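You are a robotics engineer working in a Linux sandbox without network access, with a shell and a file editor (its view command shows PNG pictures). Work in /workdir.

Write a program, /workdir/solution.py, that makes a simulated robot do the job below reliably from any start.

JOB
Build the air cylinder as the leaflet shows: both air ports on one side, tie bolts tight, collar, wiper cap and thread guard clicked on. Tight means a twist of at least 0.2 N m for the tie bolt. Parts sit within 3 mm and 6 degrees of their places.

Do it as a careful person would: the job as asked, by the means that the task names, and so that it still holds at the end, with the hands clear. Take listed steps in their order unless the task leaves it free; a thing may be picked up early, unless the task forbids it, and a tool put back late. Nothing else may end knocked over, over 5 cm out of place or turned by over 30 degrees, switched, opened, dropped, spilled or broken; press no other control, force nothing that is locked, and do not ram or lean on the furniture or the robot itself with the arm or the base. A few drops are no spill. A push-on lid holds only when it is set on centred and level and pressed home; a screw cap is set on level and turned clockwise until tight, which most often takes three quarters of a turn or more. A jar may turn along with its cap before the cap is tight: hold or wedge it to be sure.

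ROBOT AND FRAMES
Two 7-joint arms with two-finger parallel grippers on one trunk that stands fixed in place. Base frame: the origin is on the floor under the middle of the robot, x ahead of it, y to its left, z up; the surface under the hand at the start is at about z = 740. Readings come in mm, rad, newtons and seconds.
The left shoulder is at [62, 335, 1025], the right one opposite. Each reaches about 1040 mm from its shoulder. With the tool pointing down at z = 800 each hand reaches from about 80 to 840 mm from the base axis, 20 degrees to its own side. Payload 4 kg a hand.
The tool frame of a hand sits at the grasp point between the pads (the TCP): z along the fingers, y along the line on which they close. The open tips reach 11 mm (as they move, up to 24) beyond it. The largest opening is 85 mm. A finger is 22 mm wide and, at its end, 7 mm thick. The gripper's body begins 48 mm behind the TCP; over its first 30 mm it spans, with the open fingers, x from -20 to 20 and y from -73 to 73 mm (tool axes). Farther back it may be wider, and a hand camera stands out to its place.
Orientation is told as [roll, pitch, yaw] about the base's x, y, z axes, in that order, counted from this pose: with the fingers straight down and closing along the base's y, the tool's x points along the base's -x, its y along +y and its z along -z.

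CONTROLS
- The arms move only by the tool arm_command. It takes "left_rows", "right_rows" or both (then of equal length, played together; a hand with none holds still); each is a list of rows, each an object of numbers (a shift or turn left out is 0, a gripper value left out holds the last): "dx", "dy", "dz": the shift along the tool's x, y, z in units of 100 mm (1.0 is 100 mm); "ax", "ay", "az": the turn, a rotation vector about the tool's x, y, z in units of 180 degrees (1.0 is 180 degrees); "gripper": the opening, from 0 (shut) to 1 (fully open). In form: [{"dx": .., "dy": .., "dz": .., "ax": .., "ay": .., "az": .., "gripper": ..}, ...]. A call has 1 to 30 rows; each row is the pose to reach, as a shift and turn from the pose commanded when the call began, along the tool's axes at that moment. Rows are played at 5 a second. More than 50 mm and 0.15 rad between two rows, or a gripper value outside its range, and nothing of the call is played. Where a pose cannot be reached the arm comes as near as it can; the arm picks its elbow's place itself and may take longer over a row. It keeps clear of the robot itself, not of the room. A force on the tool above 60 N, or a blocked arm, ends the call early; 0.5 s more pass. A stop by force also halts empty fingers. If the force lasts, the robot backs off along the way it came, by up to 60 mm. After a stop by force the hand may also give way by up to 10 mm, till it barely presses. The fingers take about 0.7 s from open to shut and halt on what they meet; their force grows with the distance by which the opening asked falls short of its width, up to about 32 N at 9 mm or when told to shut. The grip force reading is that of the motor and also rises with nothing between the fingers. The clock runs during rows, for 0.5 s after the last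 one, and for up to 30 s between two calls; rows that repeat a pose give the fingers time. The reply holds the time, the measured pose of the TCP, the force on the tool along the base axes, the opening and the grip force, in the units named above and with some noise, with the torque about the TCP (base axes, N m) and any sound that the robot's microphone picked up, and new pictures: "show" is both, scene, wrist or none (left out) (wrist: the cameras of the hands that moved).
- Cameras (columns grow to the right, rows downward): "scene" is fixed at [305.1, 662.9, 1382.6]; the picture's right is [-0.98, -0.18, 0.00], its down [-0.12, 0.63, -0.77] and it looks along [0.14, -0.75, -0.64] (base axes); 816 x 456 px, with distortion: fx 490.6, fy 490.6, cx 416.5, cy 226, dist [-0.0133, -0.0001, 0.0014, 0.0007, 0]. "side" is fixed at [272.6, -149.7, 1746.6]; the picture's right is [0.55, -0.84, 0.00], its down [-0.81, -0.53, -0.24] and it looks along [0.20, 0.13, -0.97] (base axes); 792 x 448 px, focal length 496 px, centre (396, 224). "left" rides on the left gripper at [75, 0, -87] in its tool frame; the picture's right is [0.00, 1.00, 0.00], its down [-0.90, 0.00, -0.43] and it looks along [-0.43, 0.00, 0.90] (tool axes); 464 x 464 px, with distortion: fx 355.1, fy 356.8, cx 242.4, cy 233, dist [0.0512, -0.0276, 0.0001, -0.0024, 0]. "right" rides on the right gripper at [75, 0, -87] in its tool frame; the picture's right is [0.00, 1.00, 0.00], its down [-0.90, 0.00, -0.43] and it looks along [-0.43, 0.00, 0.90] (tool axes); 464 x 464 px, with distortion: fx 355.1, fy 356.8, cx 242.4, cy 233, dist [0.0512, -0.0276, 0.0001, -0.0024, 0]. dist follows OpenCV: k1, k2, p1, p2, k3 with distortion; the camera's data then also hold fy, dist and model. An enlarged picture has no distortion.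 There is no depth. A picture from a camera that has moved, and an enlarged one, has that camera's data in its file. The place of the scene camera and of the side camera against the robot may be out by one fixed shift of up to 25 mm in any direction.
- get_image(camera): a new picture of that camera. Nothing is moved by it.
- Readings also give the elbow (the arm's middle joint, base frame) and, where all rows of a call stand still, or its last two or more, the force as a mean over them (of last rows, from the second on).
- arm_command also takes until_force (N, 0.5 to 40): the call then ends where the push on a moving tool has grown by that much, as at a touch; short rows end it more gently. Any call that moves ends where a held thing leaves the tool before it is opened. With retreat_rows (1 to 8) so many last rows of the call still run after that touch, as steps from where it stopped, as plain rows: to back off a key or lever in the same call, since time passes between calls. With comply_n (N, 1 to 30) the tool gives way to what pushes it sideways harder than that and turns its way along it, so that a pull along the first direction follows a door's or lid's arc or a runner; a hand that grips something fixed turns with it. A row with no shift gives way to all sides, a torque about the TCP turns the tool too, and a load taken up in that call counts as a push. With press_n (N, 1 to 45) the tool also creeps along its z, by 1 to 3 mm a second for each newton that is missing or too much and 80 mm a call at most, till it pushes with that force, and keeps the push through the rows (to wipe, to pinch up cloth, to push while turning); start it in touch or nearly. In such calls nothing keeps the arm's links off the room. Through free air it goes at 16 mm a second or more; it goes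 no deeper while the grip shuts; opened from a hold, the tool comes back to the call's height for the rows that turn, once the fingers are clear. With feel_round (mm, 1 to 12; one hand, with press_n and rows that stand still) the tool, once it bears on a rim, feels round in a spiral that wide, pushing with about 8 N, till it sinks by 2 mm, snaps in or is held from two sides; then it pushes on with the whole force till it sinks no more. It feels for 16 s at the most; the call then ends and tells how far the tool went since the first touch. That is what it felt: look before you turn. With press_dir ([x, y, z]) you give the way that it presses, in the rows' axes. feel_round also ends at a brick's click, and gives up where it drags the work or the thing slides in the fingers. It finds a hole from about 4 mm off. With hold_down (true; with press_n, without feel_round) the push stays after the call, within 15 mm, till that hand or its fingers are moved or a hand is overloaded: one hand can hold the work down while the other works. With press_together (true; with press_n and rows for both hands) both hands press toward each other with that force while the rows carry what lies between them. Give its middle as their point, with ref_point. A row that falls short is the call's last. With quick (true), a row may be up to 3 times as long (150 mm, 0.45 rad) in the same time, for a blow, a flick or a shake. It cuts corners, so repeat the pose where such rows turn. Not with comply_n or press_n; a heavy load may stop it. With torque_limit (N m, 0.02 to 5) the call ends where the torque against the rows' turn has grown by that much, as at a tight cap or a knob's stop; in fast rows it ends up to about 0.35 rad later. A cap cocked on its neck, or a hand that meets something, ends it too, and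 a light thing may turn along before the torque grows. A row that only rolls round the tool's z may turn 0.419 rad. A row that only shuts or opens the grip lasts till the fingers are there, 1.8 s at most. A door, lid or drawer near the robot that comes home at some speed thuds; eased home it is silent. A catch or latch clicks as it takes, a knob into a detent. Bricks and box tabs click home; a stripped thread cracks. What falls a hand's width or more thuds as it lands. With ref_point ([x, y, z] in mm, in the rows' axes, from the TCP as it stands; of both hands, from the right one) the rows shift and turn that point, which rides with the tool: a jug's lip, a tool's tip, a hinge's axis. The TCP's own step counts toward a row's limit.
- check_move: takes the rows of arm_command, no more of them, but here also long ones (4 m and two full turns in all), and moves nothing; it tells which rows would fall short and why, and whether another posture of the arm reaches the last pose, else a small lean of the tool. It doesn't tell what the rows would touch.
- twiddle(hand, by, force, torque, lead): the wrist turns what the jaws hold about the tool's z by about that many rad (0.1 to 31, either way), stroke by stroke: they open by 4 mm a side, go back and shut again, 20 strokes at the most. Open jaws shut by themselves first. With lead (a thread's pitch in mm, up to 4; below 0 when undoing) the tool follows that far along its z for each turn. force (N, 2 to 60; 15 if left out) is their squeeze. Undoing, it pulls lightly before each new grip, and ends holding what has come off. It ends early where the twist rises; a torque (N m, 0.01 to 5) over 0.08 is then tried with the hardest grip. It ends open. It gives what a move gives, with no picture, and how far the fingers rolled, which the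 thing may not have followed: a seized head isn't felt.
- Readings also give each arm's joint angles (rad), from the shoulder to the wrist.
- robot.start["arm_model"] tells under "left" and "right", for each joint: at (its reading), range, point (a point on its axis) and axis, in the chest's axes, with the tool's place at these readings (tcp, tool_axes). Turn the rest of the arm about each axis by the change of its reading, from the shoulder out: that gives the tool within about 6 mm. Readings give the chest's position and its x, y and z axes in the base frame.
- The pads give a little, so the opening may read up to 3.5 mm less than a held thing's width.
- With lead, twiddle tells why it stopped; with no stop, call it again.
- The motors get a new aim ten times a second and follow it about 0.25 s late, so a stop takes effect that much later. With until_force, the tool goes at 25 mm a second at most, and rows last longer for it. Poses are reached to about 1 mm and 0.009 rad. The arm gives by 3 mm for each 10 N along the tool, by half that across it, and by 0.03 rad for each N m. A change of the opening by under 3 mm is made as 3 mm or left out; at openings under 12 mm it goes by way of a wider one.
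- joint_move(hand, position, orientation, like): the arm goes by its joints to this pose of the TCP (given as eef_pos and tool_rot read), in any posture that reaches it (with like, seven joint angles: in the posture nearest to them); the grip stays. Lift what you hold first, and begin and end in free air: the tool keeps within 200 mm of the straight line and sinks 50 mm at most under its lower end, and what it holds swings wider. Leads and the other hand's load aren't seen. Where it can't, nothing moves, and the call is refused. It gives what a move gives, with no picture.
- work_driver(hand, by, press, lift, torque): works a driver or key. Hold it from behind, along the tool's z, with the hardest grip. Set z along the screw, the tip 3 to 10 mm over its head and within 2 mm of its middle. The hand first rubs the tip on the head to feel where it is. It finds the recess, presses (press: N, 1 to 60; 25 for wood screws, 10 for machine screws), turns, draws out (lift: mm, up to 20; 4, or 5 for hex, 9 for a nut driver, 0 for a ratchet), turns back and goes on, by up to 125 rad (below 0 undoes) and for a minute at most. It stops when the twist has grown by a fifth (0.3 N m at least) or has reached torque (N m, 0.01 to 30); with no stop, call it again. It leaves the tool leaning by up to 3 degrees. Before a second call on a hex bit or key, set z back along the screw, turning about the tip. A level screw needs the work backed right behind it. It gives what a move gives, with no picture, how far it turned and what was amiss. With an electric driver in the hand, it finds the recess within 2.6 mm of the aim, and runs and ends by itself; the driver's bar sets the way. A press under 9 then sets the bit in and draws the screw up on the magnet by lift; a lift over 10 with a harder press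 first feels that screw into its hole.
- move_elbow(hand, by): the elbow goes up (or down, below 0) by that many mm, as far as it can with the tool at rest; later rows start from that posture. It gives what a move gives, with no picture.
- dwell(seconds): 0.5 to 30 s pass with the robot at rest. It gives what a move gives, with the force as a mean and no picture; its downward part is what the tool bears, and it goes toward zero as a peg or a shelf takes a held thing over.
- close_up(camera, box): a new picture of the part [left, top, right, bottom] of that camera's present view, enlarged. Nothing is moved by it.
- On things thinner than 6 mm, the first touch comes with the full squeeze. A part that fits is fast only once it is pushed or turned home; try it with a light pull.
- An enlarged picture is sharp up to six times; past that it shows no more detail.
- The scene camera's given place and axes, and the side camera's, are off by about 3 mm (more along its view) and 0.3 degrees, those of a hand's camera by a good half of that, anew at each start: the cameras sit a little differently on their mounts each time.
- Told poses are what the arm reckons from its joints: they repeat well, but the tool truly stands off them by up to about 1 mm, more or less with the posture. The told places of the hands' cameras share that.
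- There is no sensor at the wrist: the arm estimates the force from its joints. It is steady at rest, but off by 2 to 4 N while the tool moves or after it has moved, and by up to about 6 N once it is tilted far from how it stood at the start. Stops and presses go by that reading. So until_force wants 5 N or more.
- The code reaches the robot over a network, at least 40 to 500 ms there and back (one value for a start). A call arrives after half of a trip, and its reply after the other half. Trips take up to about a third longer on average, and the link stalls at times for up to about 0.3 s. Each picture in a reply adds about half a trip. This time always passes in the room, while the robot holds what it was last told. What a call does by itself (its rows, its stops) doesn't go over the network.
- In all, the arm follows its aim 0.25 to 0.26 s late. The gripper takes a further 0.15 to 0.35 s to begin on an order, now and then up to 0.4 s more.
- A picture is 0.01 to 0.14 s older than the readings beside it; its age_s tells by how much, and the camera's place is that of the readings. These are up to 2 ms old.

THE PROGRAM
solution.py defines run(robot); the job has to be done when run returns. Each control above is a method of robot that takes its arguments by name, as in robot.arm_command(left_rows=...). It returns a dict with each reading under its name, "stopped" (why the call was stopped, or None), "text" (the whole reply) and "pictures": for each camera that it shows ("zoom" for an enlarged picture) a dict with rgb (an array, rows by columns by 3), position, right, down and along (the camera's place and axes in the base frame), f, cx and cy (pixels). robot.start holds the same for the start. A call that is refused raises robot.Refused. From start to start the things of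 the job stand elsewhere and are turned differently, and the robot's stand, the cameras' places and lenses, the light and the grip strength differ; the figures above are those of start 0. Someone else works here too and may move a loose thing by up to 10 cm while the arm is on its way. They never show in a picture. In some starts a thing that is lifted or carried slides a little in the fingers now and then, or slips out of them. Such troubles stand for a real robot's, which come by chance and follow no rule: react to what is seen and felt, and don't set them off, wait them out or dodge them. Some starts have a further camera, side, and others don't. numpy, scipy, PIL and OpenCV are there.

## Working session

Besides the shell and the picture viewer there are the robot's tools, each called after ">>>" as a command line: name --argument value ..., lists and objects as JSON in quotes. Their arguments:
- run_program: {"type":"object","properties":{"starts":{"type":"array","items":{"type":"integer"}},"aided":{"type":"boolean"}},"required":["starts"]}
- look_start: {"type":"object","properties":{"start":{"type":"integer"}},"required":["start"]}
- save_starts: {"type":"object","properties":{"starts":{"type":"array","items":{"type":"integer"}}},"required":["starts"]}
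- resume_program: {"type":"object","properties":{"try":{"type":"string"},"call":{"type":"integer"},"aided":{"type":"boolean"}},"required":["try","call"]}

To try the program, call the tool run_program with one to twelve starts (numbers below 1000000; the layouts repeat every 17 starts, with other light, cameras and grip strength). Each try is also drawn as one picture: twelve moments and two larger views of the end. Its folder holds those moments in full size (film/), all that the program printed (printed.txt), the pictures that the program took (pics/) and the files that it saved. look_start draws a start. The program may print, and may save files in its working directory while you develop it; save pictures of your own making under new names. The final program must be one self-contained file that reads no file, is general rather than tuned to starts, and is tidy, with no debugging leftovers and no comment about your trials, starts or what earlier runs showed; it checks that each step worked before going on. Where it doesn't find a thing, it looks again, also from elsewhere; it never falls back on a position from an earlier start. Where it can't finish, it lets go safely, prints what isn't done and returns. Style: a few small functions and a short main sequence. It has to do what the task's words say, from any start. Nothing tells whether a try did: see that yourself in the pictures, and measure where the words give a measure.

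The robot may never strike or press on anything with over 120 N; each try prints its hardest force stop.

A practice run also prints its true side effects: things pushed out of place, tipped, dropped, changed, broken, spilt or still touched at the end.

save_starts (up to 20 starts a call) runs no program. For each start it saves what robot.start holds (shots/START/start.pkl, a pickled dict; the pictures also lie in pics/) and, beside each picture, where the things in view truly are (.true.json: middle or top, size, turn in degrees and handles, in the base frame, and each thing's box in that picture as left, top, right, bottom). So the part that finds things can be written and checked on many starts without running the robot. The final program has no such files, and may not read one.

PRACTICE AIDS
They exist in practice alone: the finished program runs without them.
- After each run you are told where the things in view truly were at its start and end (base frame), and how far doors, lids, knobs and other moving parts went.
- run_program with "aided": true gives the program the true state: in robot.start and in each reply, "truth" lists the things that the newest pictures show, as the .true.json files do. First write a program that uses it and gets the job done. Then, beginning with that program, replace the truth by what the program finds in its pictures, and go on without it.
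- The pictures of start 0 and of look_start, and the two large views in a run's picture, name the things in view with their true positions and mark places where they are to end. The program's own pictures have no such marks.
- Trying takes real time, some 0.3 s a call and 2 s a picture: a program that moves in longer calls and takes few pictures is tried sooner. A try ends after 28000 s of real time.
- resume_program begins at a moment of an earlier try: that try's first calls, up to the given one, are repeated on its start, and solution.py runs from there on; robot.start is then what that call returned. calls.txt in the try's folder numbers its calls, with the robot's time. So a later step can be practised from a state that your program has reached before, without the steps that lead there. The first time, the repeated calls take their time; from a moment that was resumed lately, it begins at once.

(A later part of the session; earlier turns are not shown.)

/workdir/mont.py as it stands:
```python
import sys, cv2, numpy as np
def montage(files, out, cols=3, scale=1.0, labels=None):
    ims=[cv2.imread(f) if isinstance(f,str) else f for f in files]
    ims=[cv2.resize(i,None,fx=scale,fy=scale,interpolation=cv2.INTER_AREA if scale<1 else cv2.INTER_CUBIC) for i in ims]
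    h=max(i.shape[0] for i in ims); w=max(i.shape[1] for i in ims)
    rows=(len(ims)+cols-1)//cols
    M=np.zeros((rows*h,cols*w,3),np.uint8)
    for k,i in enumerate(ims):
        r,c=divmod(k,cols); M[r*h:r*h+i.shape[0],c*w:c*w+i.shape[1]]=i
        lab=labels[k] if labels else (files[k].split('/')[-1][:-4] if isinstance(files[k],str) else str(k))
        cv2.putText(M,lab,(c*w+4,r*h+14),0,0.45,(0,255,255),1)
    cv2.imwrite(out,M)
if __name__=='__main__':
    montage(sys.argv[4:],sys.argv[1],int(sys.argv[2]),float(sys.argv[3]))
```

```bash
cd /workdir; cat > solution.py <<'E'
import numpy as np, cv2, pickle
def run(robot):
    r = robot.joint_move(hand='left', position=[480,90,1020], orientation=[0,-0.55,0])
    print(r['text'])
    r = robot.get_image(camera='left')
    print(r['text'])
    for i in range(3):
        for j in range(3):
            r = robot.close_up(camera='left', box=[20+j*140, 40+i*110, 20+j*140+150, 40+i*110+130])
    print(r['text'])
    print({k:(v if k!='rgb' else v.shape) for k,v in r['pictures']['zoom'].items()})
E
```

```text
(no output)
```

>>> run_program --starts '[0]'

```text
start 0: the program ran to its end; ended at 4 s after 11 calls; force stops 0; side effects: none; picture: runs/002_start0/film.png
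truly, at the start (base frame, mm): cylinder base middle [439.0, 129.0, 762.0], turned -89.0 degrees; barrel seal middle [565.0, -40.0, 755.0], turned -90.0 degrees; bumper ring middle [342.0, 76.0, 744.0], turned -72.0 degrees; piston rod middle [309.0, -172.0, 828.0], turned -171.0 degrees; piston seal middle [372.0, -254.0, 744.0], turned -135.0 degrees; guide ring middle [477.0, -140.0, 745.0], turned -15.0 degrees; magnet ring middle [317.0, 264.0, 744.0], turned 68.0 degrees; piston seal middle [393.0, -172.0, 744.0], turned 82.0 degrees; piston disc middle [365.0, -69.0, 744.0], turned -164.0 degrees; cylinder barrel middle [508.0, 306.0, 788.0], turned 102.0 degrees; stepped seal middle [560.0, 150.0, 745.0], turned 162.0 degrees; cylinder head middle [414.0, -362.0, 759.0], turned 96.0 degrees; guide bush middle [652.0, -257.0, 753.0], turned 63.0 degrees; tie bolt middle [566.0, -111.0, 826.0], turned -90.0 degrees; tie bolt middle [566.0, -167.0, 826.0], turned -90.0 degrees; tie bolt middle [566.0, -223.0, 826.0], turned -90.0 degrees
truly, at the end (base frame, mm): cylinder base middle [439.0, 129.0, 762.0], turned -89.0 degrees; barrel seal middle [565.0, -40.0, 755.0], turned -90.0 degrees; bumper ring middle [342.0, 76.0, 744.0], turned -72.0 degrees; piston rod middle [309.0, -172.0, 828.0], turned -171.0 degrees; piston seal middle [372.0, -254.0, 744.0], turned -135.0 degrees; guide ring middle [477.0, -140.0, 745.0], turned -15.0 degrees; magnet ring middle [317.0, 264.0, 744.0], turned 68.0 degrees; piston seal middle [393.0, -172.0, 744.0], turned 82.0 degrees; piston disc middle [365.0, -69.0, 744.0], turned -164.0 degrees; cylinder barrel middle [508.0, 306.0, 788.0], turned 102.0 degrees; stepped seal middle [560.0, 150.0, 745.0], turned 162.0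 degrees; cylinder head middle [414.0, -362.0, 759.0], turned 96.0 degrees; guide bush middle [652.0, -257.0, 753.0], turned 63.0 degrees; tie bolt middle [566.0, -111.0, 826.0], turned -90.0 degrees; tie bolt middle [566.0, -167.0, 826.0], turned -90.0 degrees; tie bolt middle [566.0, -223.0, 826.0], turned -90.0 degrees
t: 2.6
left_eef_pos: [480.0, 90.0, 1020.4]
left_tool_rot: [-0.002, -0.553, 0.0]
left_force: [-0.1, 1.2, -2.2]
left_ft_torque: [0.03, -0.18, -0.19]
left_width: 85.1
left_grip_force: 0.2
left_joint angles: [0.485, 0.202, -0.311, 1.89, 0.667, 0.754, 1.941]
left_elbow: [135.9, 296.1, 1436.9]
right_eef_pos: [484.5, -397.9, 1096.1]
right_tool_rot: [0.0, 0.0, 0.0]
right_force: [-0.5, 0.2, 0.1]
right_ft_torque: [-0.11, -0.13, 0.03]
right_width: 85.1
right_grip_force: 0.1
right_joint angles: [0.593, 0.428, 1.189, 1.393, -0.394, 1.58, -2.585]
right_elbow: [213.9, -236.8, 1405.1]
chest position: [-0.1, -0.2, 1024.8]
chest axes: [[1.0, 0.0, 0.0], [0.0, 1.0, 0.0], [0.0, 0.0, 1.0]]
taken
3.13 times; it has an f, cx and cy of its own
{'position': array([ 370.4,   90. , 1054.3]), 'right': array([ 0.0016,  1.    , -0.    ]), 'down': array([ 0.5435, -0.0009,  0.8394]), 'along': array([ 0.8394, -0.0013, -0.5435]), 'f': 1111.0, 'cx': -179.3, 'cy': -52.0, 'age_s': 0.035, 'rgb': (464, 464, 3)}
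```

```bash
cd /workdir; ls -R runs/002_start0; cat runs/002_start0/calls.txt
```

```text
runs/002_start0:
calls.txt
film
film.png
pics
printed.txt
solution.py

runs/002_start0/film:
00_0s.png
01_0s.png
02_0s.png
03_0s.png
04_0s.png
05_0s.png
06_4s.png
07_4s.png
08_4s.png
09_4s.png
10_4s.png
11_4s.png

runs/002_start0/pics:
000_left.json
000_left.png
000_right.json
000_right.png
000_scene.json
000_scene.png
000_side.json
000_side.png
002_left.json
002_left.png
003_zoom.json
003_zoom.png
004_zoom.json
004_zoom.png
005_zoom.json
005_zoom.png
006_zoom.json
006_zoom.png
007_zoom.json
007_zoom.png
008_zoom.json
008_zoom.png
009_zoom.json
009_zoom.png
010_zoom.json
010_zoom.png
011_zoom.json
011_zoom.png
1 2.6 s joint_move
2 2.7 s get_image
3 2.8 s close_up
4 3.0 s close_up
5 3.1 s close_up
6 3.2 s close_up
7 3.3 s close_up
8 3.5 s close_up
9 3.7 s close_up
10 3.9 s close_up
11 4.0 s close_up
```

View /workdir/runs/002_start0/film.png

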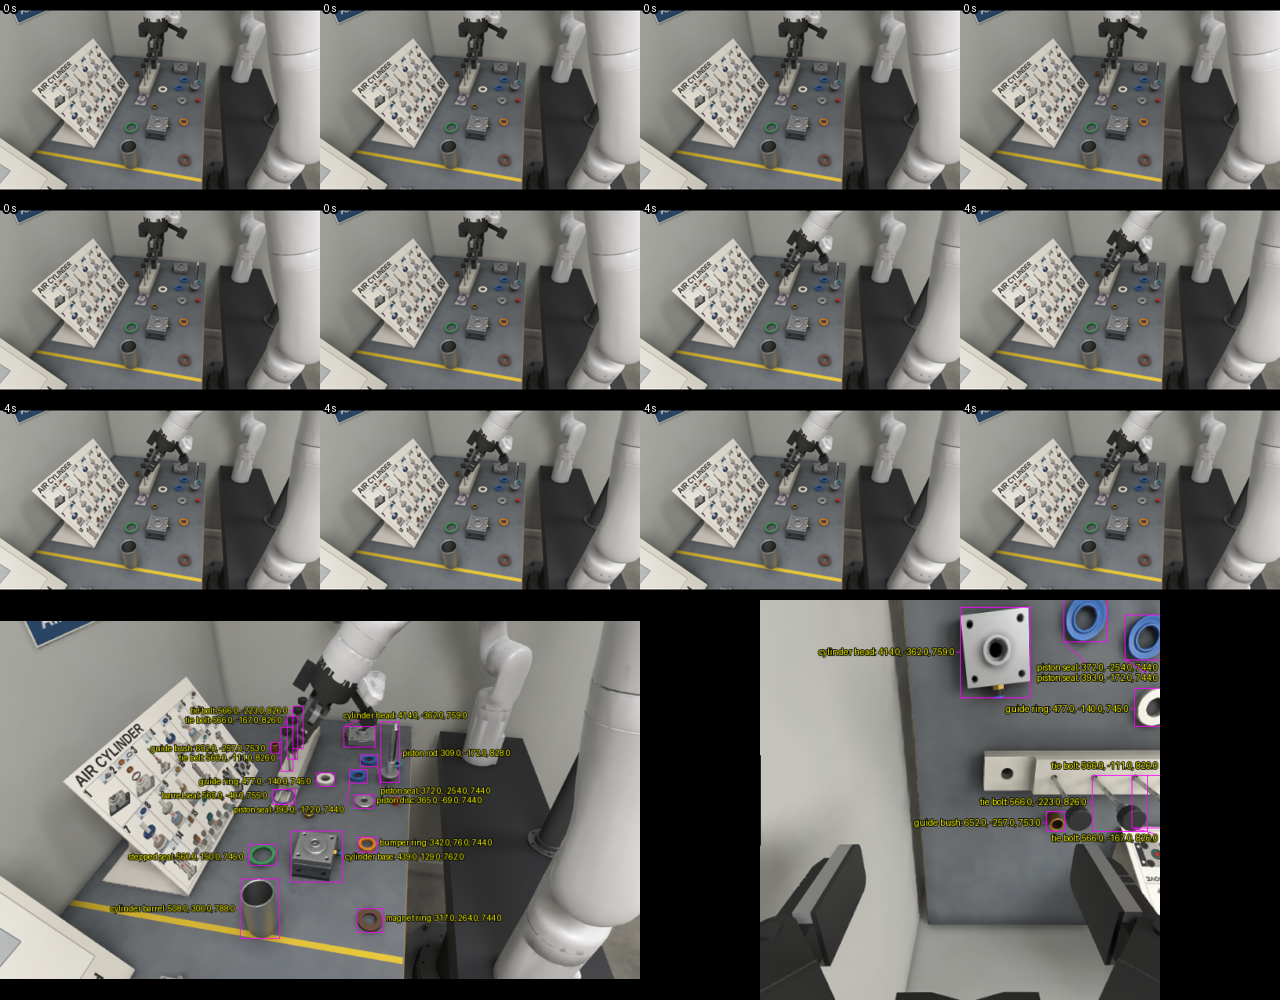

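```bash
cd /workdir; python3 - <<'E'
import cv2
from mont import montage
p='runs/002_start0/pics/'
ims=[cv2.rotate(cv2.imread(p+f'{i:03d}_zoom.png'),cv2.ROTATE_180) for i in range(11,2,-1)]
montage(ims,'m1.png',3,1.0)
cv2.imwrite('m2.png',cv2.rotate(cv2.imread(p+'002_left.png'),cv2.ROTATE_180))
E
```

```text
(no output)
```

View /workdir/m1.png

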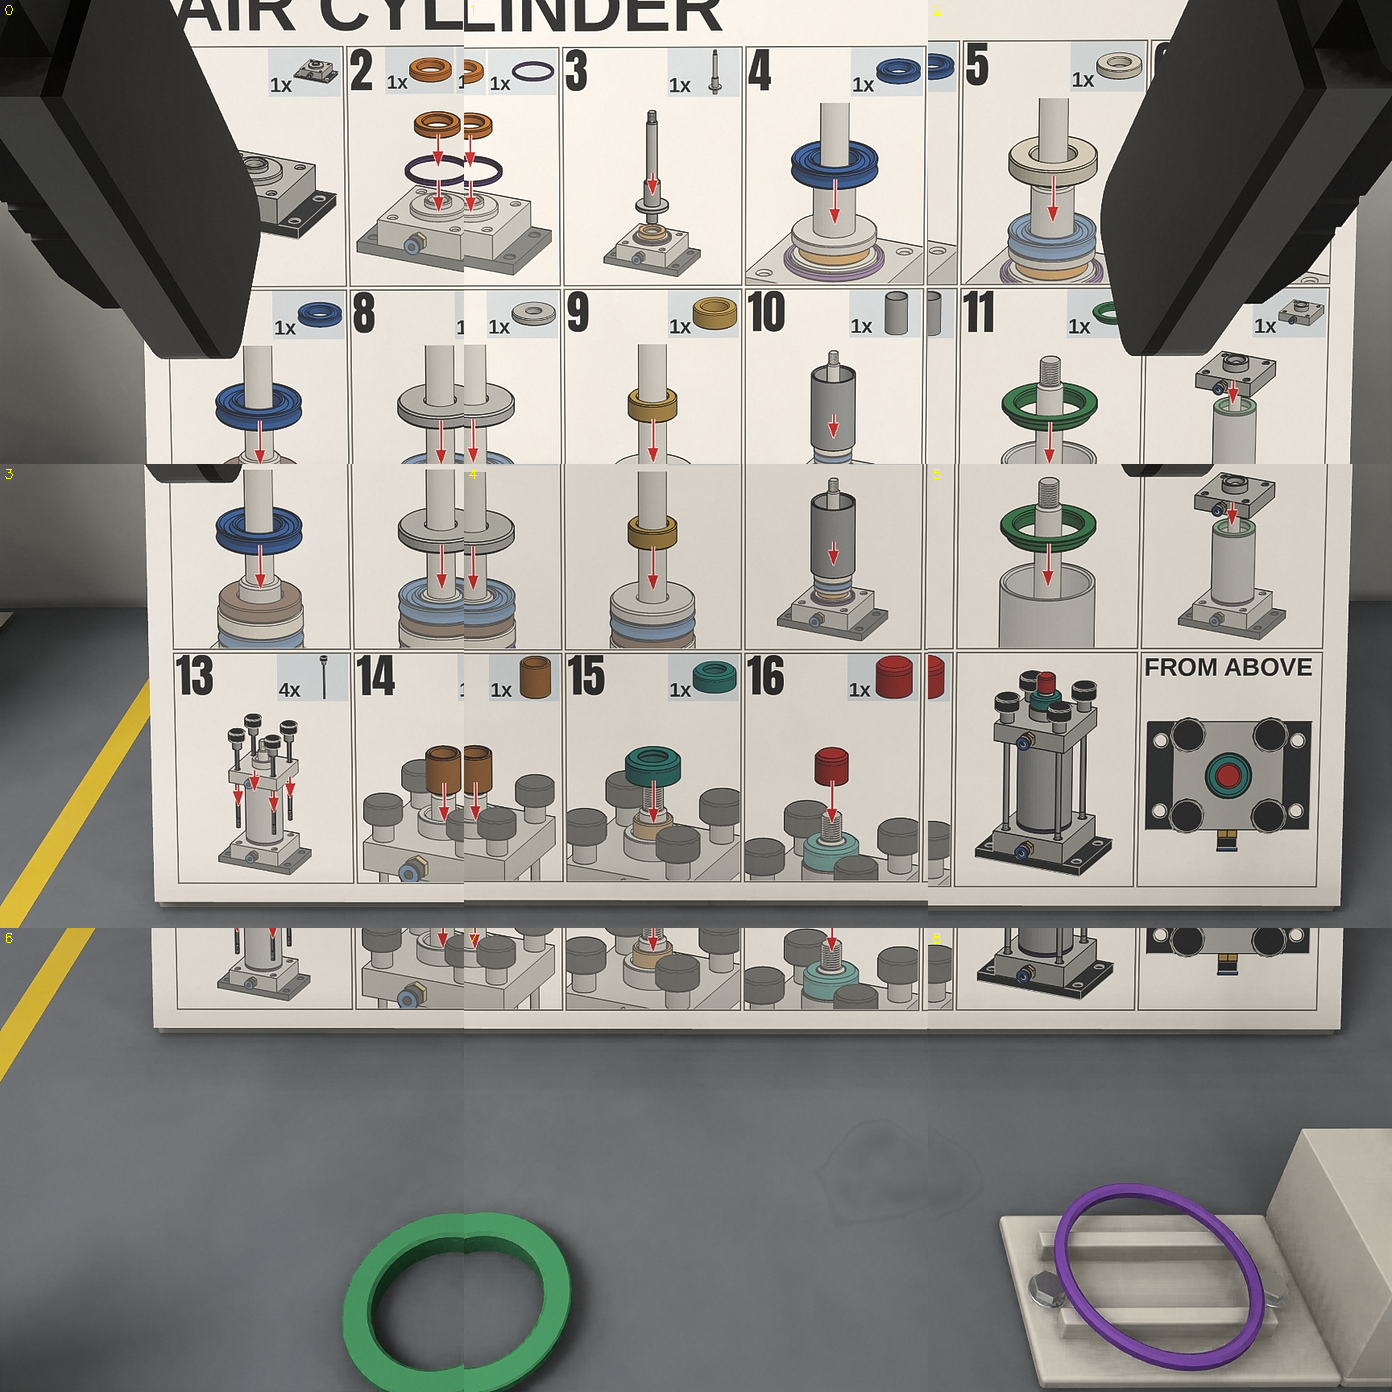

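View /workdir/m2.png

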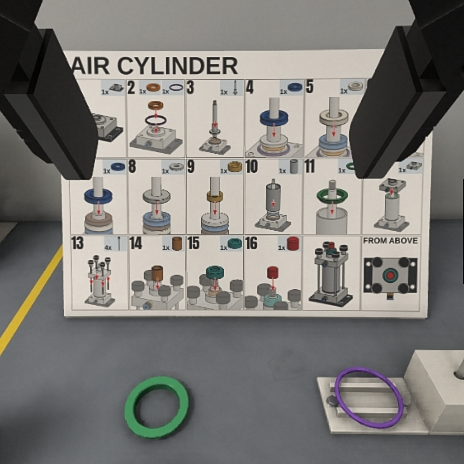

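```bash
cd /workdir; cat > xlib.py <<'E'
import numpy as np, cv2, pickle, time
from scipy.spatial.transform import Rotation as Rot
R0=np.diag([-1.,1,-1])
CAM=np.array([75.,0,-87]); ALONG=np.array([-0.431,0,0.9024])
def rot(rpy): return Rot.from_euler('xyz',rpy).as_matrix()@R0
def project(pic,P):
    d=np.atleast_2d(P)-pic['position']
    x=d@pic['right']/(d@pic['along']); y=d@pic['down']/(d@pic['along'])
    k=pic.get('dist')
    if k is not None:
        r2=x*x+y*y; s=1+k[0]*r2+k[1]*r2*r2
        x,y=x*s+2*k[2]*x*y+k[3]*(r2+2*x*x), y*s+k[2]*(r2+2*y*y)+2*k[3]*x*y
    return np.stack([pic['f']*x+pic['cx'],pic.get('fy',pic['f'])*y+pic['cy']],-1)
def aim(robot,hand,P,pitch,yaw,D):
    R=rot([0,pitch,yaw]); pos=np.array(P)-R@(CAM+D*ALONG)
    r=robot.joint_move(hand=hand,position=pos.tolist(),orientation=[0,pitch,yaw])
    return robot.get_image(camera=hand)['pictures'][hand]
def zoom(robot,hand,pic,P,size):
    u,v=project(pic,P)[0]; h=max(39,size/2*pic['f']/np.linalg.norm(np.array(P)-pic['position']))
    u=np.clip(u,h,464-h); v=np.clip(v,h,464-h)
    return robot.close_up(camera=hand,box=[int(u-h),int(v-h),int(u-h)+int(2*h),int(v-h)+int(2*h)])['pictures']['zoom']
E
cat xlib.py > solution.py; cat >> solution.py <<'E'
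def run(robot):
    t0=time.time()
    # left: base top and oblique
    p=aim(robot,'left',[439,129,775],0.445,0,260); zoom(robot,'left',p,[439,129,775],130); zoom(robot,'left',p,[439,129,780],60)
    p=aim(robot,'left',[439,129,775],-0.5,-1.57,330); zoom(robot,'left',p,[439,129,775],130); zoom(robot,'left',p,[439,129,780],60)
    for P in ([342,76,744],[560,150,745],[565,-40,755],[365,-69,744],[495,0,745],[317,264,744]): 
        zoom(robot,'left',p,P,70)
    for z in (760,820,890): zoom(robot,'left',p,[309,-172,z],80)
    robot.joint_move(hand='left',position=[450,350,1100],orientation=[0,0,0])
    p=aim(robot,'right',[309,-172,800],-0.55,1.57,330)
    for z in (760,820,890): zoom(robot,'right',p,[309,-172,z],80)
    for P in ([372,-254,744],[477,-140,745],[262,-230,745],[290,-85,745]): zoom(robot,'right',p,P,70)
    print(time.time()-t0)
E
```

```text
(no output)
```

>>> run_program --starts '[0]'

```text
start 0: the program ran to its end; ended at 23 s after 27 calls; force stops 0; side effects: none; picture: runs/003_start0/film.png
truly, at the start (base frame, mm): cylinder base middle [439.0, 129.0, 762.0], turned -89.0 degrees; barrel seal middle [565.0, -40.0, 755.0], turned -90.0 degrees; bumper ring middle [342.0, 76.0, 744.0], turned -72.0 degrees; piston rod middle [309.0, -172.0, 828.0], turned -171.0 degrees; piston seal middle [372.0, -254.0, 744.0], turned -135.0 degrees; guide ring middle [477.0, -140.0, 745.0], turned -15.0 degrees; magnet ring middle [317.0, 264.0, 744.0], turned 68.0 degrees; piston seal middle [393.0, -172.0, 744.0], turned 82.0 degrees; piston disc middle [365.0, -69.0, 744.0], turned -164.0 degrees; cylinder barrel middle [508.0, 306.0, 788.0], turned 102.0 degrees; stepped seal middle [560.0, 150.0, 745.0], turned 162.0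 degrees; cylinder head middle [414.0, -362.0, 759.0], turned 96.0 degrees; guide bush middle [652.0, -257.0, 753.0], turned 63.0 degrees; tie bolt middle [566.0, -111.0, 826.0], turned -90.0 degrees; tie bolt middle [566.0, -167.0, 826.0], turned -90.0 degrees; tie bolt middle [566.0, -223.0, 826.0], turned -90.0 degrees
truly, at the end (base frame, mm): cylinder base middle [439.0, 129.0, 762.0], turned -89.0 degrees; barrel seal middle [565.0, -40.0, 755.0], turned -90.0 degrees; bumper ring middle [342.0, 76.0, 744.0], turned -72.0 degrees; piston rod middle [309.0, -172.0, 828.0], turned -171.0 degrees; piston seal middle [372.0, -254.0, 744.0], turned -135.0 degrees; guide ring middle [477.0, -140.0, 745.0], turned -15.0 degrees; magnet ring middle [317.0, 264.0, 744.0], turned 68.0 degrees; piston seal middle [393.0, -172.0, 744.0], turned 82.0 degrees; piston disc middle [365.0, -69.0, 744.0], turned -164.0 degrees; cylinder barrel middle [508.0, 306.0, 788.0], turned 102.0 degrees; stepped seal middle [560.0, 150.0, 745.0], turned 162.0 degrees; cylinder head middle [414.0, -362.0, 759.0], turned 96.0 degrees; guide bush middle [652.0, -257.0, 753.0], turned 63.0 degrees; tie bolt middle [566.0, -111.0, 826.0], turned -90.0 degrees; tie bolt middle [566.0, -167.0, 826.0], turned -90.0 degrees; tie bolt middle [566.0, -223.0, 826.0], turned -90.0 degrees
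10.94590449333191
```

```bash
cd /workdir; python3 - <<'E'
import cv2,glob
from mont import montage
fs=sorted(glob.glob('runs/003_start0/pics/*_zoom.png'))
ims=[cv2.rotate(cv2.imread(f),cv2.ROTATE_180) for f in fs]
montage(ims[:12],'m1.png',4,1.0,[f[-12:-4] for f in fs[:12]])
montage(ims[12:],'m2.png',4,1.0,[f[-12:-4] for f in fs[12:]])
E
```

```text
(no output)
```

View /workdir/m1.png

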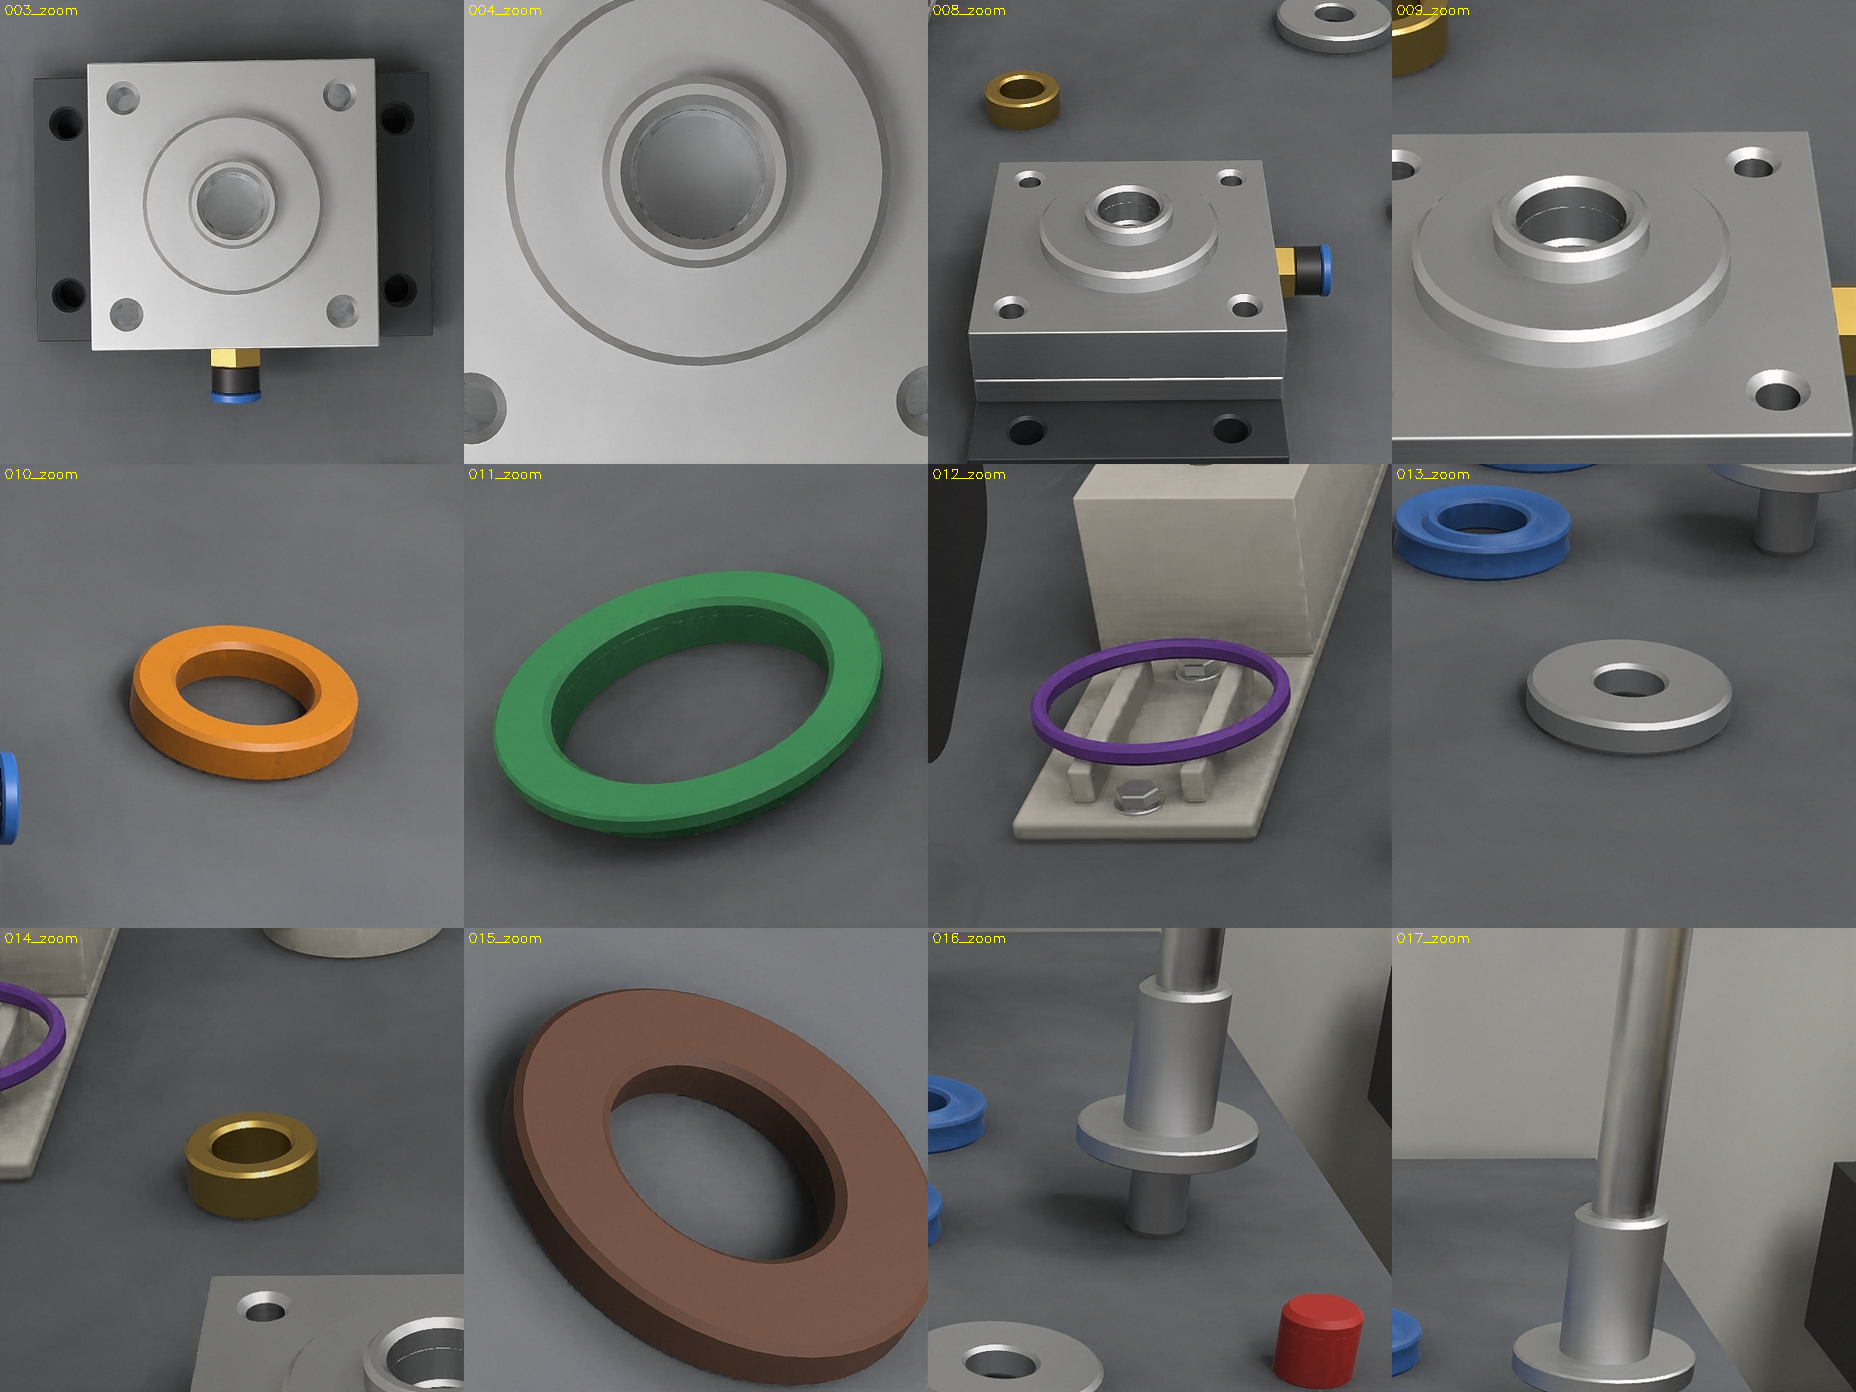

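View /workdir/m2.png

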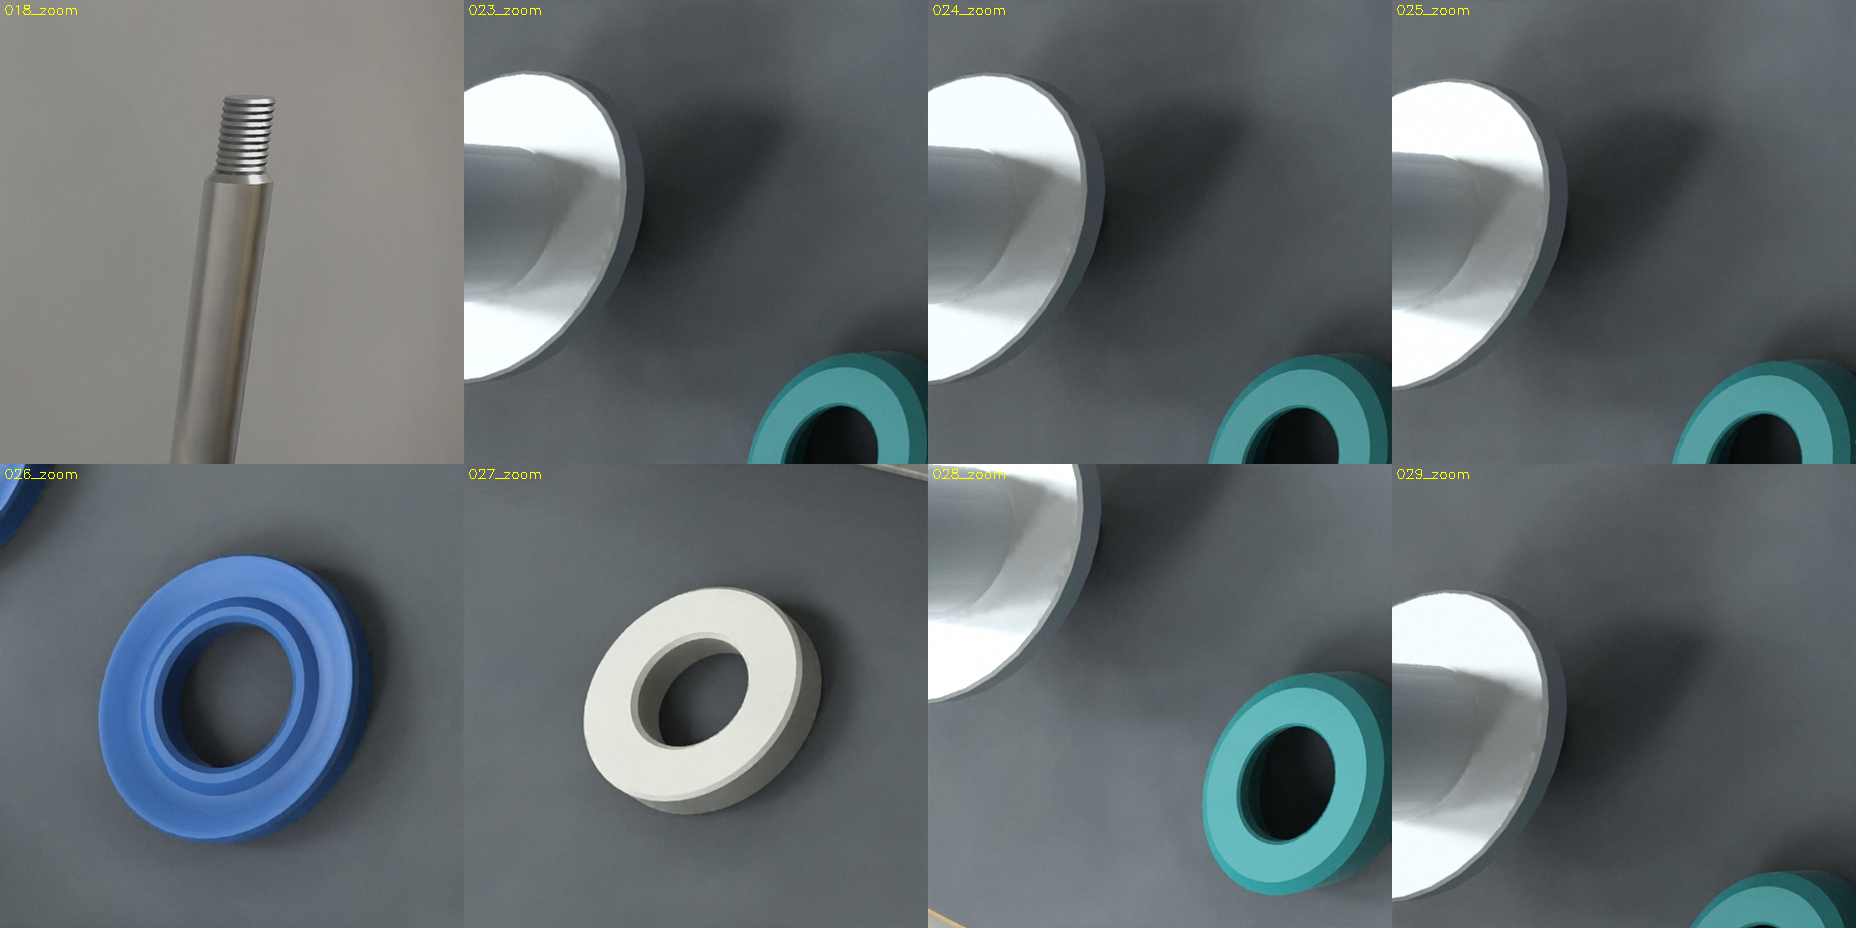

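```bash
cd /workdir; cat runs/003_start0/calls.txt | tr '\n' ';'; echo; ls runs/003_start0/pics | grep json| tr '\n' ' '; echo; cat runs/003_start0/pics/02[0-3]*.json; echo; cat runs/003_start0/pics/00[2-8]*.json; python3 mont.py m1.png 4 0.55 runs/003_start0/film/*.png
```

```text
1 2.0 s joint_move;2 2.1 s get_image;3 2.3 s close_up;4 2.4 s close_up;5 12.4 s joint_move;6 12.5 s get_image;7 12.6 s close_up;8 12.8 s close_up;9 12.9 s close_up;10 13.0 s close_up;11 13.2 s close_up;12 13.3 s close_up;13 13.5 s close_up;14 13.6 s close_up;15 13.7 s close_up;16 13.8 s close_up;17 14.0 s close_up;18 19.6 s joint_move;19 22.0 s joint_move;20 22.1 s get_image;21 22.2 s close_up;22 22.4 s close_up;23 22.5 s close_up;24 22.6 s close_up;25 22.8 s close_up;26 22.9 s close_up;27 23.0 s close_up;
000_left.json 000_right.json 000_scene.json 000_side.json 002_left.json 003_zoom.json 004_zoom.json 007_left.json 008_zoom.json 009_zoom.json 010_zoom.json 011_zoom.json 012_zoom.json 013_zoom.json 014_zoom.json 015_zoom.json 016_zoom.json 017_zoom.json 018_zoom.json 022_right.json 023_zoom.json 024_zoom.json 025_zoom.json 026_zoom.json 027_zoom.json 028_zoom.json 029_zoom.json 
{"position": [395.7, -438.1, 1126.5], "right": [-0.3154, 0.9358, 0.1576], "down": [0.8779, 0.2247, 0.4229], "along": [0.3603, 0.2717, -0.8924], "f": 355.1, "cx": 242.4, "cy": 233.0, "fy": 356.8, "dist": [0.0512, -0.0276, 0.0001, -0.0024, 0], "model": "radial", "age_s": 0.037}{"position": [396.0, -438.3, 1126.3], "right": [-0.3153, 0.9361, 0.156], "down": [0.8773, 0.2249, 0.4239], "along": [0.3617, 0.2705, -0.8922], "f": 2143.5, "cx": -855.6, "cy": 1231.2, "age_s": 0.043}
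{"position": [440.0, 129.2, 1034.6], "right": [0.0034, 1.0, -0.0007], "down": [1.0, -0.0034, -0.0037], "along": [-0.0037, -0.0007, -1.0], "f": 355.1, "cx": 242.4, "cy": 233.0, "fy": 356.8, "dist": [0.0512, -0.0276, 0.0001, -0.0024, 0], "model": "radial", "age_s": 0.048}{"position": [439.9, 129.1, 1034.5], "right": [0.0034, 1.0, -0.0004], "down": [1.0, -0.0034, -0.0035], "along": [-0.0034, -0.0003, -1.0], "f": 933.8, "cx": 233.8, "cy": 233.2, "age_s": 0.044}{"position": [439.9, 129.0, 1034.5], "right": [0.0034, 1.0, -0.0002], "down": [1.0, -0.0034, -0.0031], "along": [-0.0031, -0.0002, -1.0], "f": 1988.1, "cx": 236.7, "cy": 234.9, "age_s": 0.04}{"position": [438.9, 397.1, 967.6], "right": [1.0, -0.0008, -0.0001], "down": [-0.0003, -0.5859, 0.8104], "along": [-0.0007, -0.8104, -0.5859], "f": 355.1, "cx": 242.4, "cy": 233.0, "fy": 356.8, "dist": [0.0512, -0.0276, 0.0001, -0.0024, 0], "model": "radial", "age_s": 0.048}{"position": [438.9, 397.1, 967.7], "right": [1.0, -0.0008, 0.0], "down": [-0.0004, -0.5859, 0.8104], "along": [-0.0007, -0.8104, -0.5859], "f": 1187.5, "cx": 234.6, "cy": 230.3, "age_s": 0.044}
```

View /workdir/m1.png

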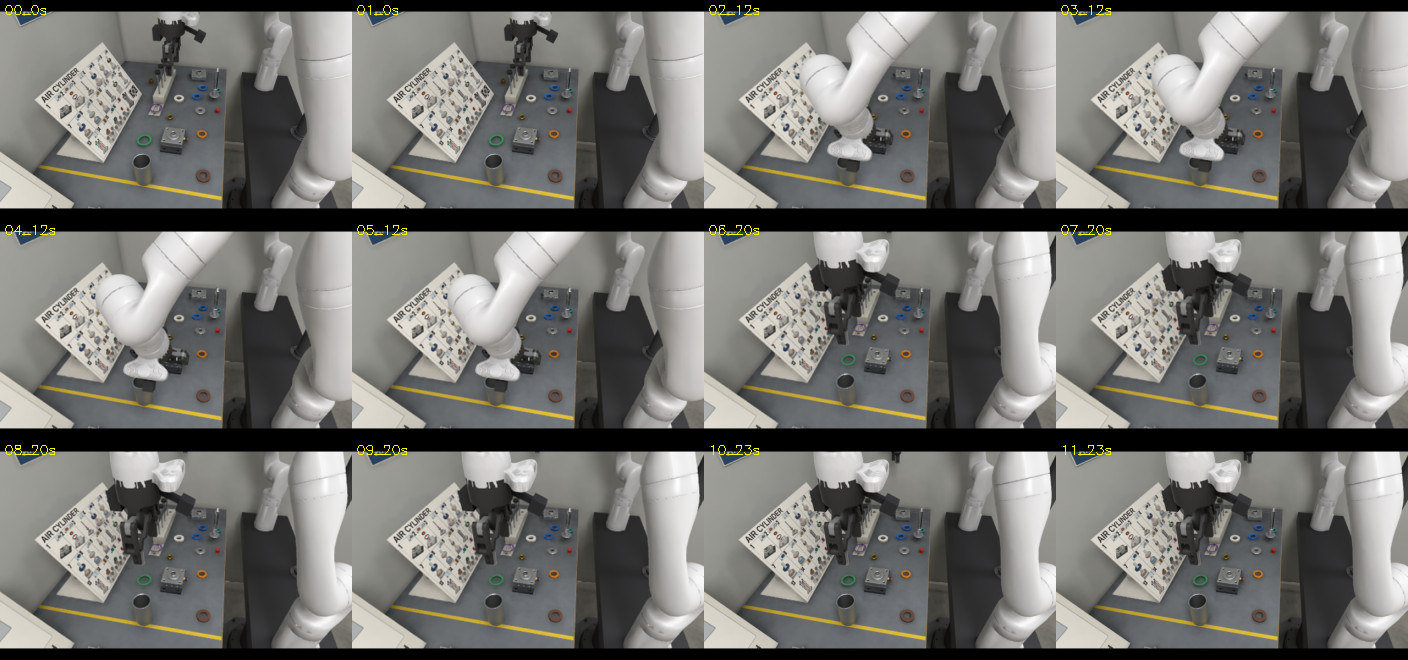

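```bash
cd /workdir; cat >> xlib.py <<'E'
class Arm:
    def __init__(s,robot,hand):
        s.robot,s.hand=robot,hand; s.take(robot.start); s.sync()
    def take(s,r):
        s.r=r; h=s.hand
        s.pos=np.array(r[h+'_eef_pos']); s.R=rot(r[h+'_tool_rot']); s.force=np.array(r[h+'_force']); s.width=r[h+'_width']; s.q=np.array(r[h+'_joint angles']); s.elbow=np.array(r[h+'_elbow'])
    def sync(s): s.cp,s.cR=s.pos.copy(),s.R.copy()
    def row(s,p,R,grip=None):
        d=s.cR.T@(np.array(p)-s.cp)/100; a=Rot.from_matrix(s.cR.T@R).as_rotvec()/np.pi
        row=dict(zip(('dx','dy','dz','ax','ay','az'),map(float,[*d,*a])))
        if grip is not None: row['gripper']=float(np.clip(grip/85,0,1))
        return row
    def go(s,p,R=None,grip=None,step=40,astep=0.14,hold=0,**kw):
        p=np.array(p,float); R=s.cR if R is None else R
        p0,Ra=s.cp.copy(),s.cR.copy(); w=Rot.from_matrix(R@Ra.T).as_rotvec()
        n=max(1,int(np.ceil(max(np.linalg.norm(p-p0)/step,np.linalg.norm(w)/astep))))
        P=[(p0+(p-p0)*k/n,Rot.from_rotvec(w*k/n).as_matrix()@Ra) for k in range(1,n+1)]; P+=[P[-1]]*hold
        for i in range(0,len(P),30):
            C=P[i:i+30]
            r=s.robot.arm_command(**{s.hand+'_rows':[s.row(a,b,grip) for a,b in C]},**kw)
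            s.take(r); s.cp,s.cR=C[-1]
            if r['stopped']:
                print('STOP',r['stopped']); s.sync(); break
        return r
    def rep(s,tag=''):
        print(tag,s.hand,'t',s.r['t'],'pos',s.pos,'err',np.round(s.pos-s.cp,1),'aerr',np.round(np.degrees(Rot.from_matrix(s.R@s.cR.T).as_rotvec()),2),'F',s.force,'w',s.width,'q',s.q,'el',s.elbow)
    def pic(s): return s.robot.get_image(camera=s.hand)['pictures'][s.hand]
    def aim(s,P,pitch,yaw,D):
        R=rot([0,pitch,yaw]); s.go(np.array(P)-R@(CAM+D*ALONG),R,hold=1); s.rep('aim'); return s.pic()
E
cat xlib.py > solution.py; cat >> solution.py <<'E'
def run(robot):
    t0=time.time()
    L,Rr=Arm(robot,'left'),Arm(robot,'right')
    B=[439,129,778]
    for pitch,yaw,D in ((0,0,200),(-0.5,0,230),(0,0.8,200),(0,1.57,200),(0,2.4,200),(0,3.14,200),(0.445,3.14,200),(0.445,1.6,200)):
        p=L.aim(B,pitch,yaw,D); zoom(robot,'left',p,B,105)
    L.go([450,250,1050],rot([0,0,0.3]));L.rep()
    p=L.aim([508,306,810],-0.3,0.2,260); zoom(robot,'left',p,[508,306,790],130);zoom(robot,'left',p,[508,306,836],70)
    L.go([400,400,1100],rot([0,0,0.3]));L.rep()
    H=[414,-362,770]
    Rr.go([414,-300,1050]);Rr.rep()
    for pitch,yaw,D in ((0.445,-0.3,240),(0,-1.57,240),(-0.4,-1.57,330)):
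        p=Rr.aim(H,pitch,yaw,D); zoom(robot,'right',p,H,110)
    Rr.go([414,-300,1050]);Rr.rep()
    print(Rr.r['text'])
    print(time.time()-t0)
E
```

```text
(no output)
```

>>> run_program --starts '[0]'

```text
start 0: the program ran to its end; ended at 34 s after 41 calls; force stops 0; side effects: none; picture: runs/004_start0/film.png
truly, at the start (base frame, mm): cylinder base middle [439.0, 129.0, 762.0], turned -89.0 degrees; barrel seal middle [565.0, -40.0, 755.0], turned -90.0 degrees; bumper ring middle [342.0, 76.0, 744.0], turned -72.0 degrees; piston rod middle [309.0, -172.0, 828.0], turned -171.0 degrees; piston seal middle [372.0, -254.0, 744.0], turned -135.0 degrees; guide ring middle [477.0, -140.0, 745.0], turned -15.0 degrees; magnet ring middle [317.0, 264.0, 744.0], turned 68.0 degrees; piston seal middle [393.0, -172.0, 744.0], turned 82.0 degrees; piston disc middle [365.0, -69.0, 744.0], turned -164.0 degrees; cylinder barrel middle [508.0, 306.0, 788.0], turned 102.0 degrees; stepped seal middle [560.0, 150.0, 745.0], turned 162.0 degrees; cylinder head middle [414.0, -362.0, 759.0], turned 96.0 degrees; guide bush middle [652.0, -257.0, 753.0], turned 63.0 degrees; tie bolt middle [566.0, -111.0, 826.0], turned -90.0 degrees; tie bolt middle [566.0, -167.0, 826.0], turned -90.0 degrees; tie bolt middle [566.0, -223.0, 826.0], turned -90.0 degrees
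truly, at the end (base frame, mm): cylinder base middle [439.0, 129.0, 762.0], turned -89.0 degrees; barrel seal middle [565.0, -40.0, 755.0], turned -90.0 degrees; bumper ring middle [342.0, 76.0, 744.0], turned -72.0 degrees; piston rod middle [309.0, -172.0, 828.0], turned -171.0 degrees; piston seal middle [372.0, -254.0, 744.0], turned -135.0 degrees; guide ring middle [477.0, -140.0, 745.0], turned -15.0 degrees; magnet ring middle [317.0, 264.0, 744.0], turned 68.0 degrees; piston seal middle [393.0, -172.0, 744.0], turned 82.0 degrees; piston disc middle [365.0, -69.0, 744.0], turned -164.0 degrees; cylinder barrel middle [508.0, 306.0, 788.0], turned 102.0 degrees; stepped seal middle [560.0, 150.0, 745.0], turned 162.0 degrees; cylinder head middle [414.0, -362.0, 759.0], turned 96.0 degrees; guide bush middle [652.0, -257.0, 753.0], turned 63.0 degrees; tie bolt middle [566.0, -111.0, 826.0], turned -90.0 degrees; tie bolt middle [566.0, -167.0, 826.0], turned -90.0 degrees; tie bolt middle [566.0, -223.0, 826.0], turned -90.0 degrees
38.7 159.2 867.1] err [ 0.6  0.1 -0.1] aerr [-0.    0.1  -0.11] F [-0.5  2.4 -1.2] w 85.1 q [-0.517  0.665 -0.895  2.016  0.136  0.555  1.203] el [ 278.2  463.1 1358.9]
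 left t 21.8 pos [ 450.5  250.6 1050.2] err [0.5 0.6 0.2] aerr [-0.2   0.06 -0.17] F [ 1.6  0.7 -1.6] w 85.1 q [-0.627  0.494 -1.272  1.562  0.471  1.436  2.168] el [ 210.9  452.  1398. ]
aim left t 23.3 pos [430.9 289.8 940.2] err [ 0.4 -0.5  0.1] aerr [0.14 0.15 0.11] F [ 0.8  1.3 -0.4] w 85.1 q [-0.855  0.459 -1.4    2.138  0.887  0.873  1.892] el [ 170.   473.1 1404.9]
 left t 25.3 pos [ 400.1  399.  1100.2] err [ 0.1 -1.   0.2] aerr [-0.18  0.   -0.06] F [ 1.5 -1.2 -1. ] w 85.1 q [-1.241  0.546 -1.686  1.571  0.541  1.63   2.414] el [ 117.   535.9 1387. ]
 right t 26.7 pos [ 414.4 -300.6 1050.1] err [ 0.4 -0.6  0.1] aerr [-0.11 -0.23 -0.11] F [-0.7 -0.8 -0.8] w 85.1 q [ 1.152  0.251  1.344  1.744 -0.251  1.344 -2.901] el [ 115.  -232.9 1431. ]
aim right t 28.4 pos [ 442.6 -371.2  898.9] err [-0.2 -0.3 -0.3] aerr [-0.07  0.14  0.22] F [0.2 1.9 1.8] w 85.1 q [ 0.417  0.869  1.065  1.539 -0.588  1.613 -2.686] el [ 359.9 -205.9 1292. ]
aim right t 31.1 pos [ 418.3 -340.7  899. ] err [ 4.3 -7.1 -0.6] aerr [ 3.65  2.53 12.33] F [0.8 1.2 1. ] w 85.1 q [ 0.703  1.408  2.115  1.993 -1.126  2.047 -3.058] el [ 387.1  -71.9 1086.9]
aim right t 32.2 pos [ 417.1 -337.8  901.1] err [   3.2 -119.8  -36.9] aerr [25.85  4.92 11.68] F [0.2 0.2 0.4] w 85.1 q [ 0.719  1.41   2.128  1.997 -1.119  2.046 -3.067] el [ 382.9  -67.1 1087. ]
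 right t 33.8 pos [ 444.8 -444.6  956. ] err [  30.8 -144.6  -94. ] aerr [23.11  4.63 11.79] F [ -5.5  31.2 -18.6] w 85.1 q [ 0.524  1.175  1.984  1.78  -1.04   1.866 -3.072] el [ 405.  -147.1 1182. ]
t: 33.8
left_eef_pos: [400.3, 400.2, 1099.7]
left_tool_rot: [0.002, 0.003, 0.3]
left_force: [0.7, -0.6, -1.7]
left_ft_torque: [0.08, -0.05, 0.02]
left_width: 85.1
left_grip_force: 0.0
left_joint angles: [-1.234, 0.546, -1.681, 1.569, 0.543, 1.634, 2.412]
left_elbow: [118.9, 535.0, 1388.0]
right_eef_pos: [444.8, -444.6, 956.0]
right_tool_rot: [-0.037, 0.009, -1.354]
right_force: [-5.5, 31.2, -18.6]
right_ft_torque: [-2.57, -0.57, -0.04]
right_width: 85.1
right_grip_force: 0.0
right_joint angles: [0.524, 1.175, 1.984, 1.78, -1.04, 1.866, -3.072]
right_elbow: [405.0, -147.1, 1182.0]
right joints allow a turn about the tool's z of: [0.0, -6.283]
chest position: [0.0, 0.7, 1024.9]
chest axes: [[1.0, 0.0001, -0.0002], [-0.0001, 1.0, -0.0007], [0.0002, 0.0007, 1.0]]
15.423760652542114
```

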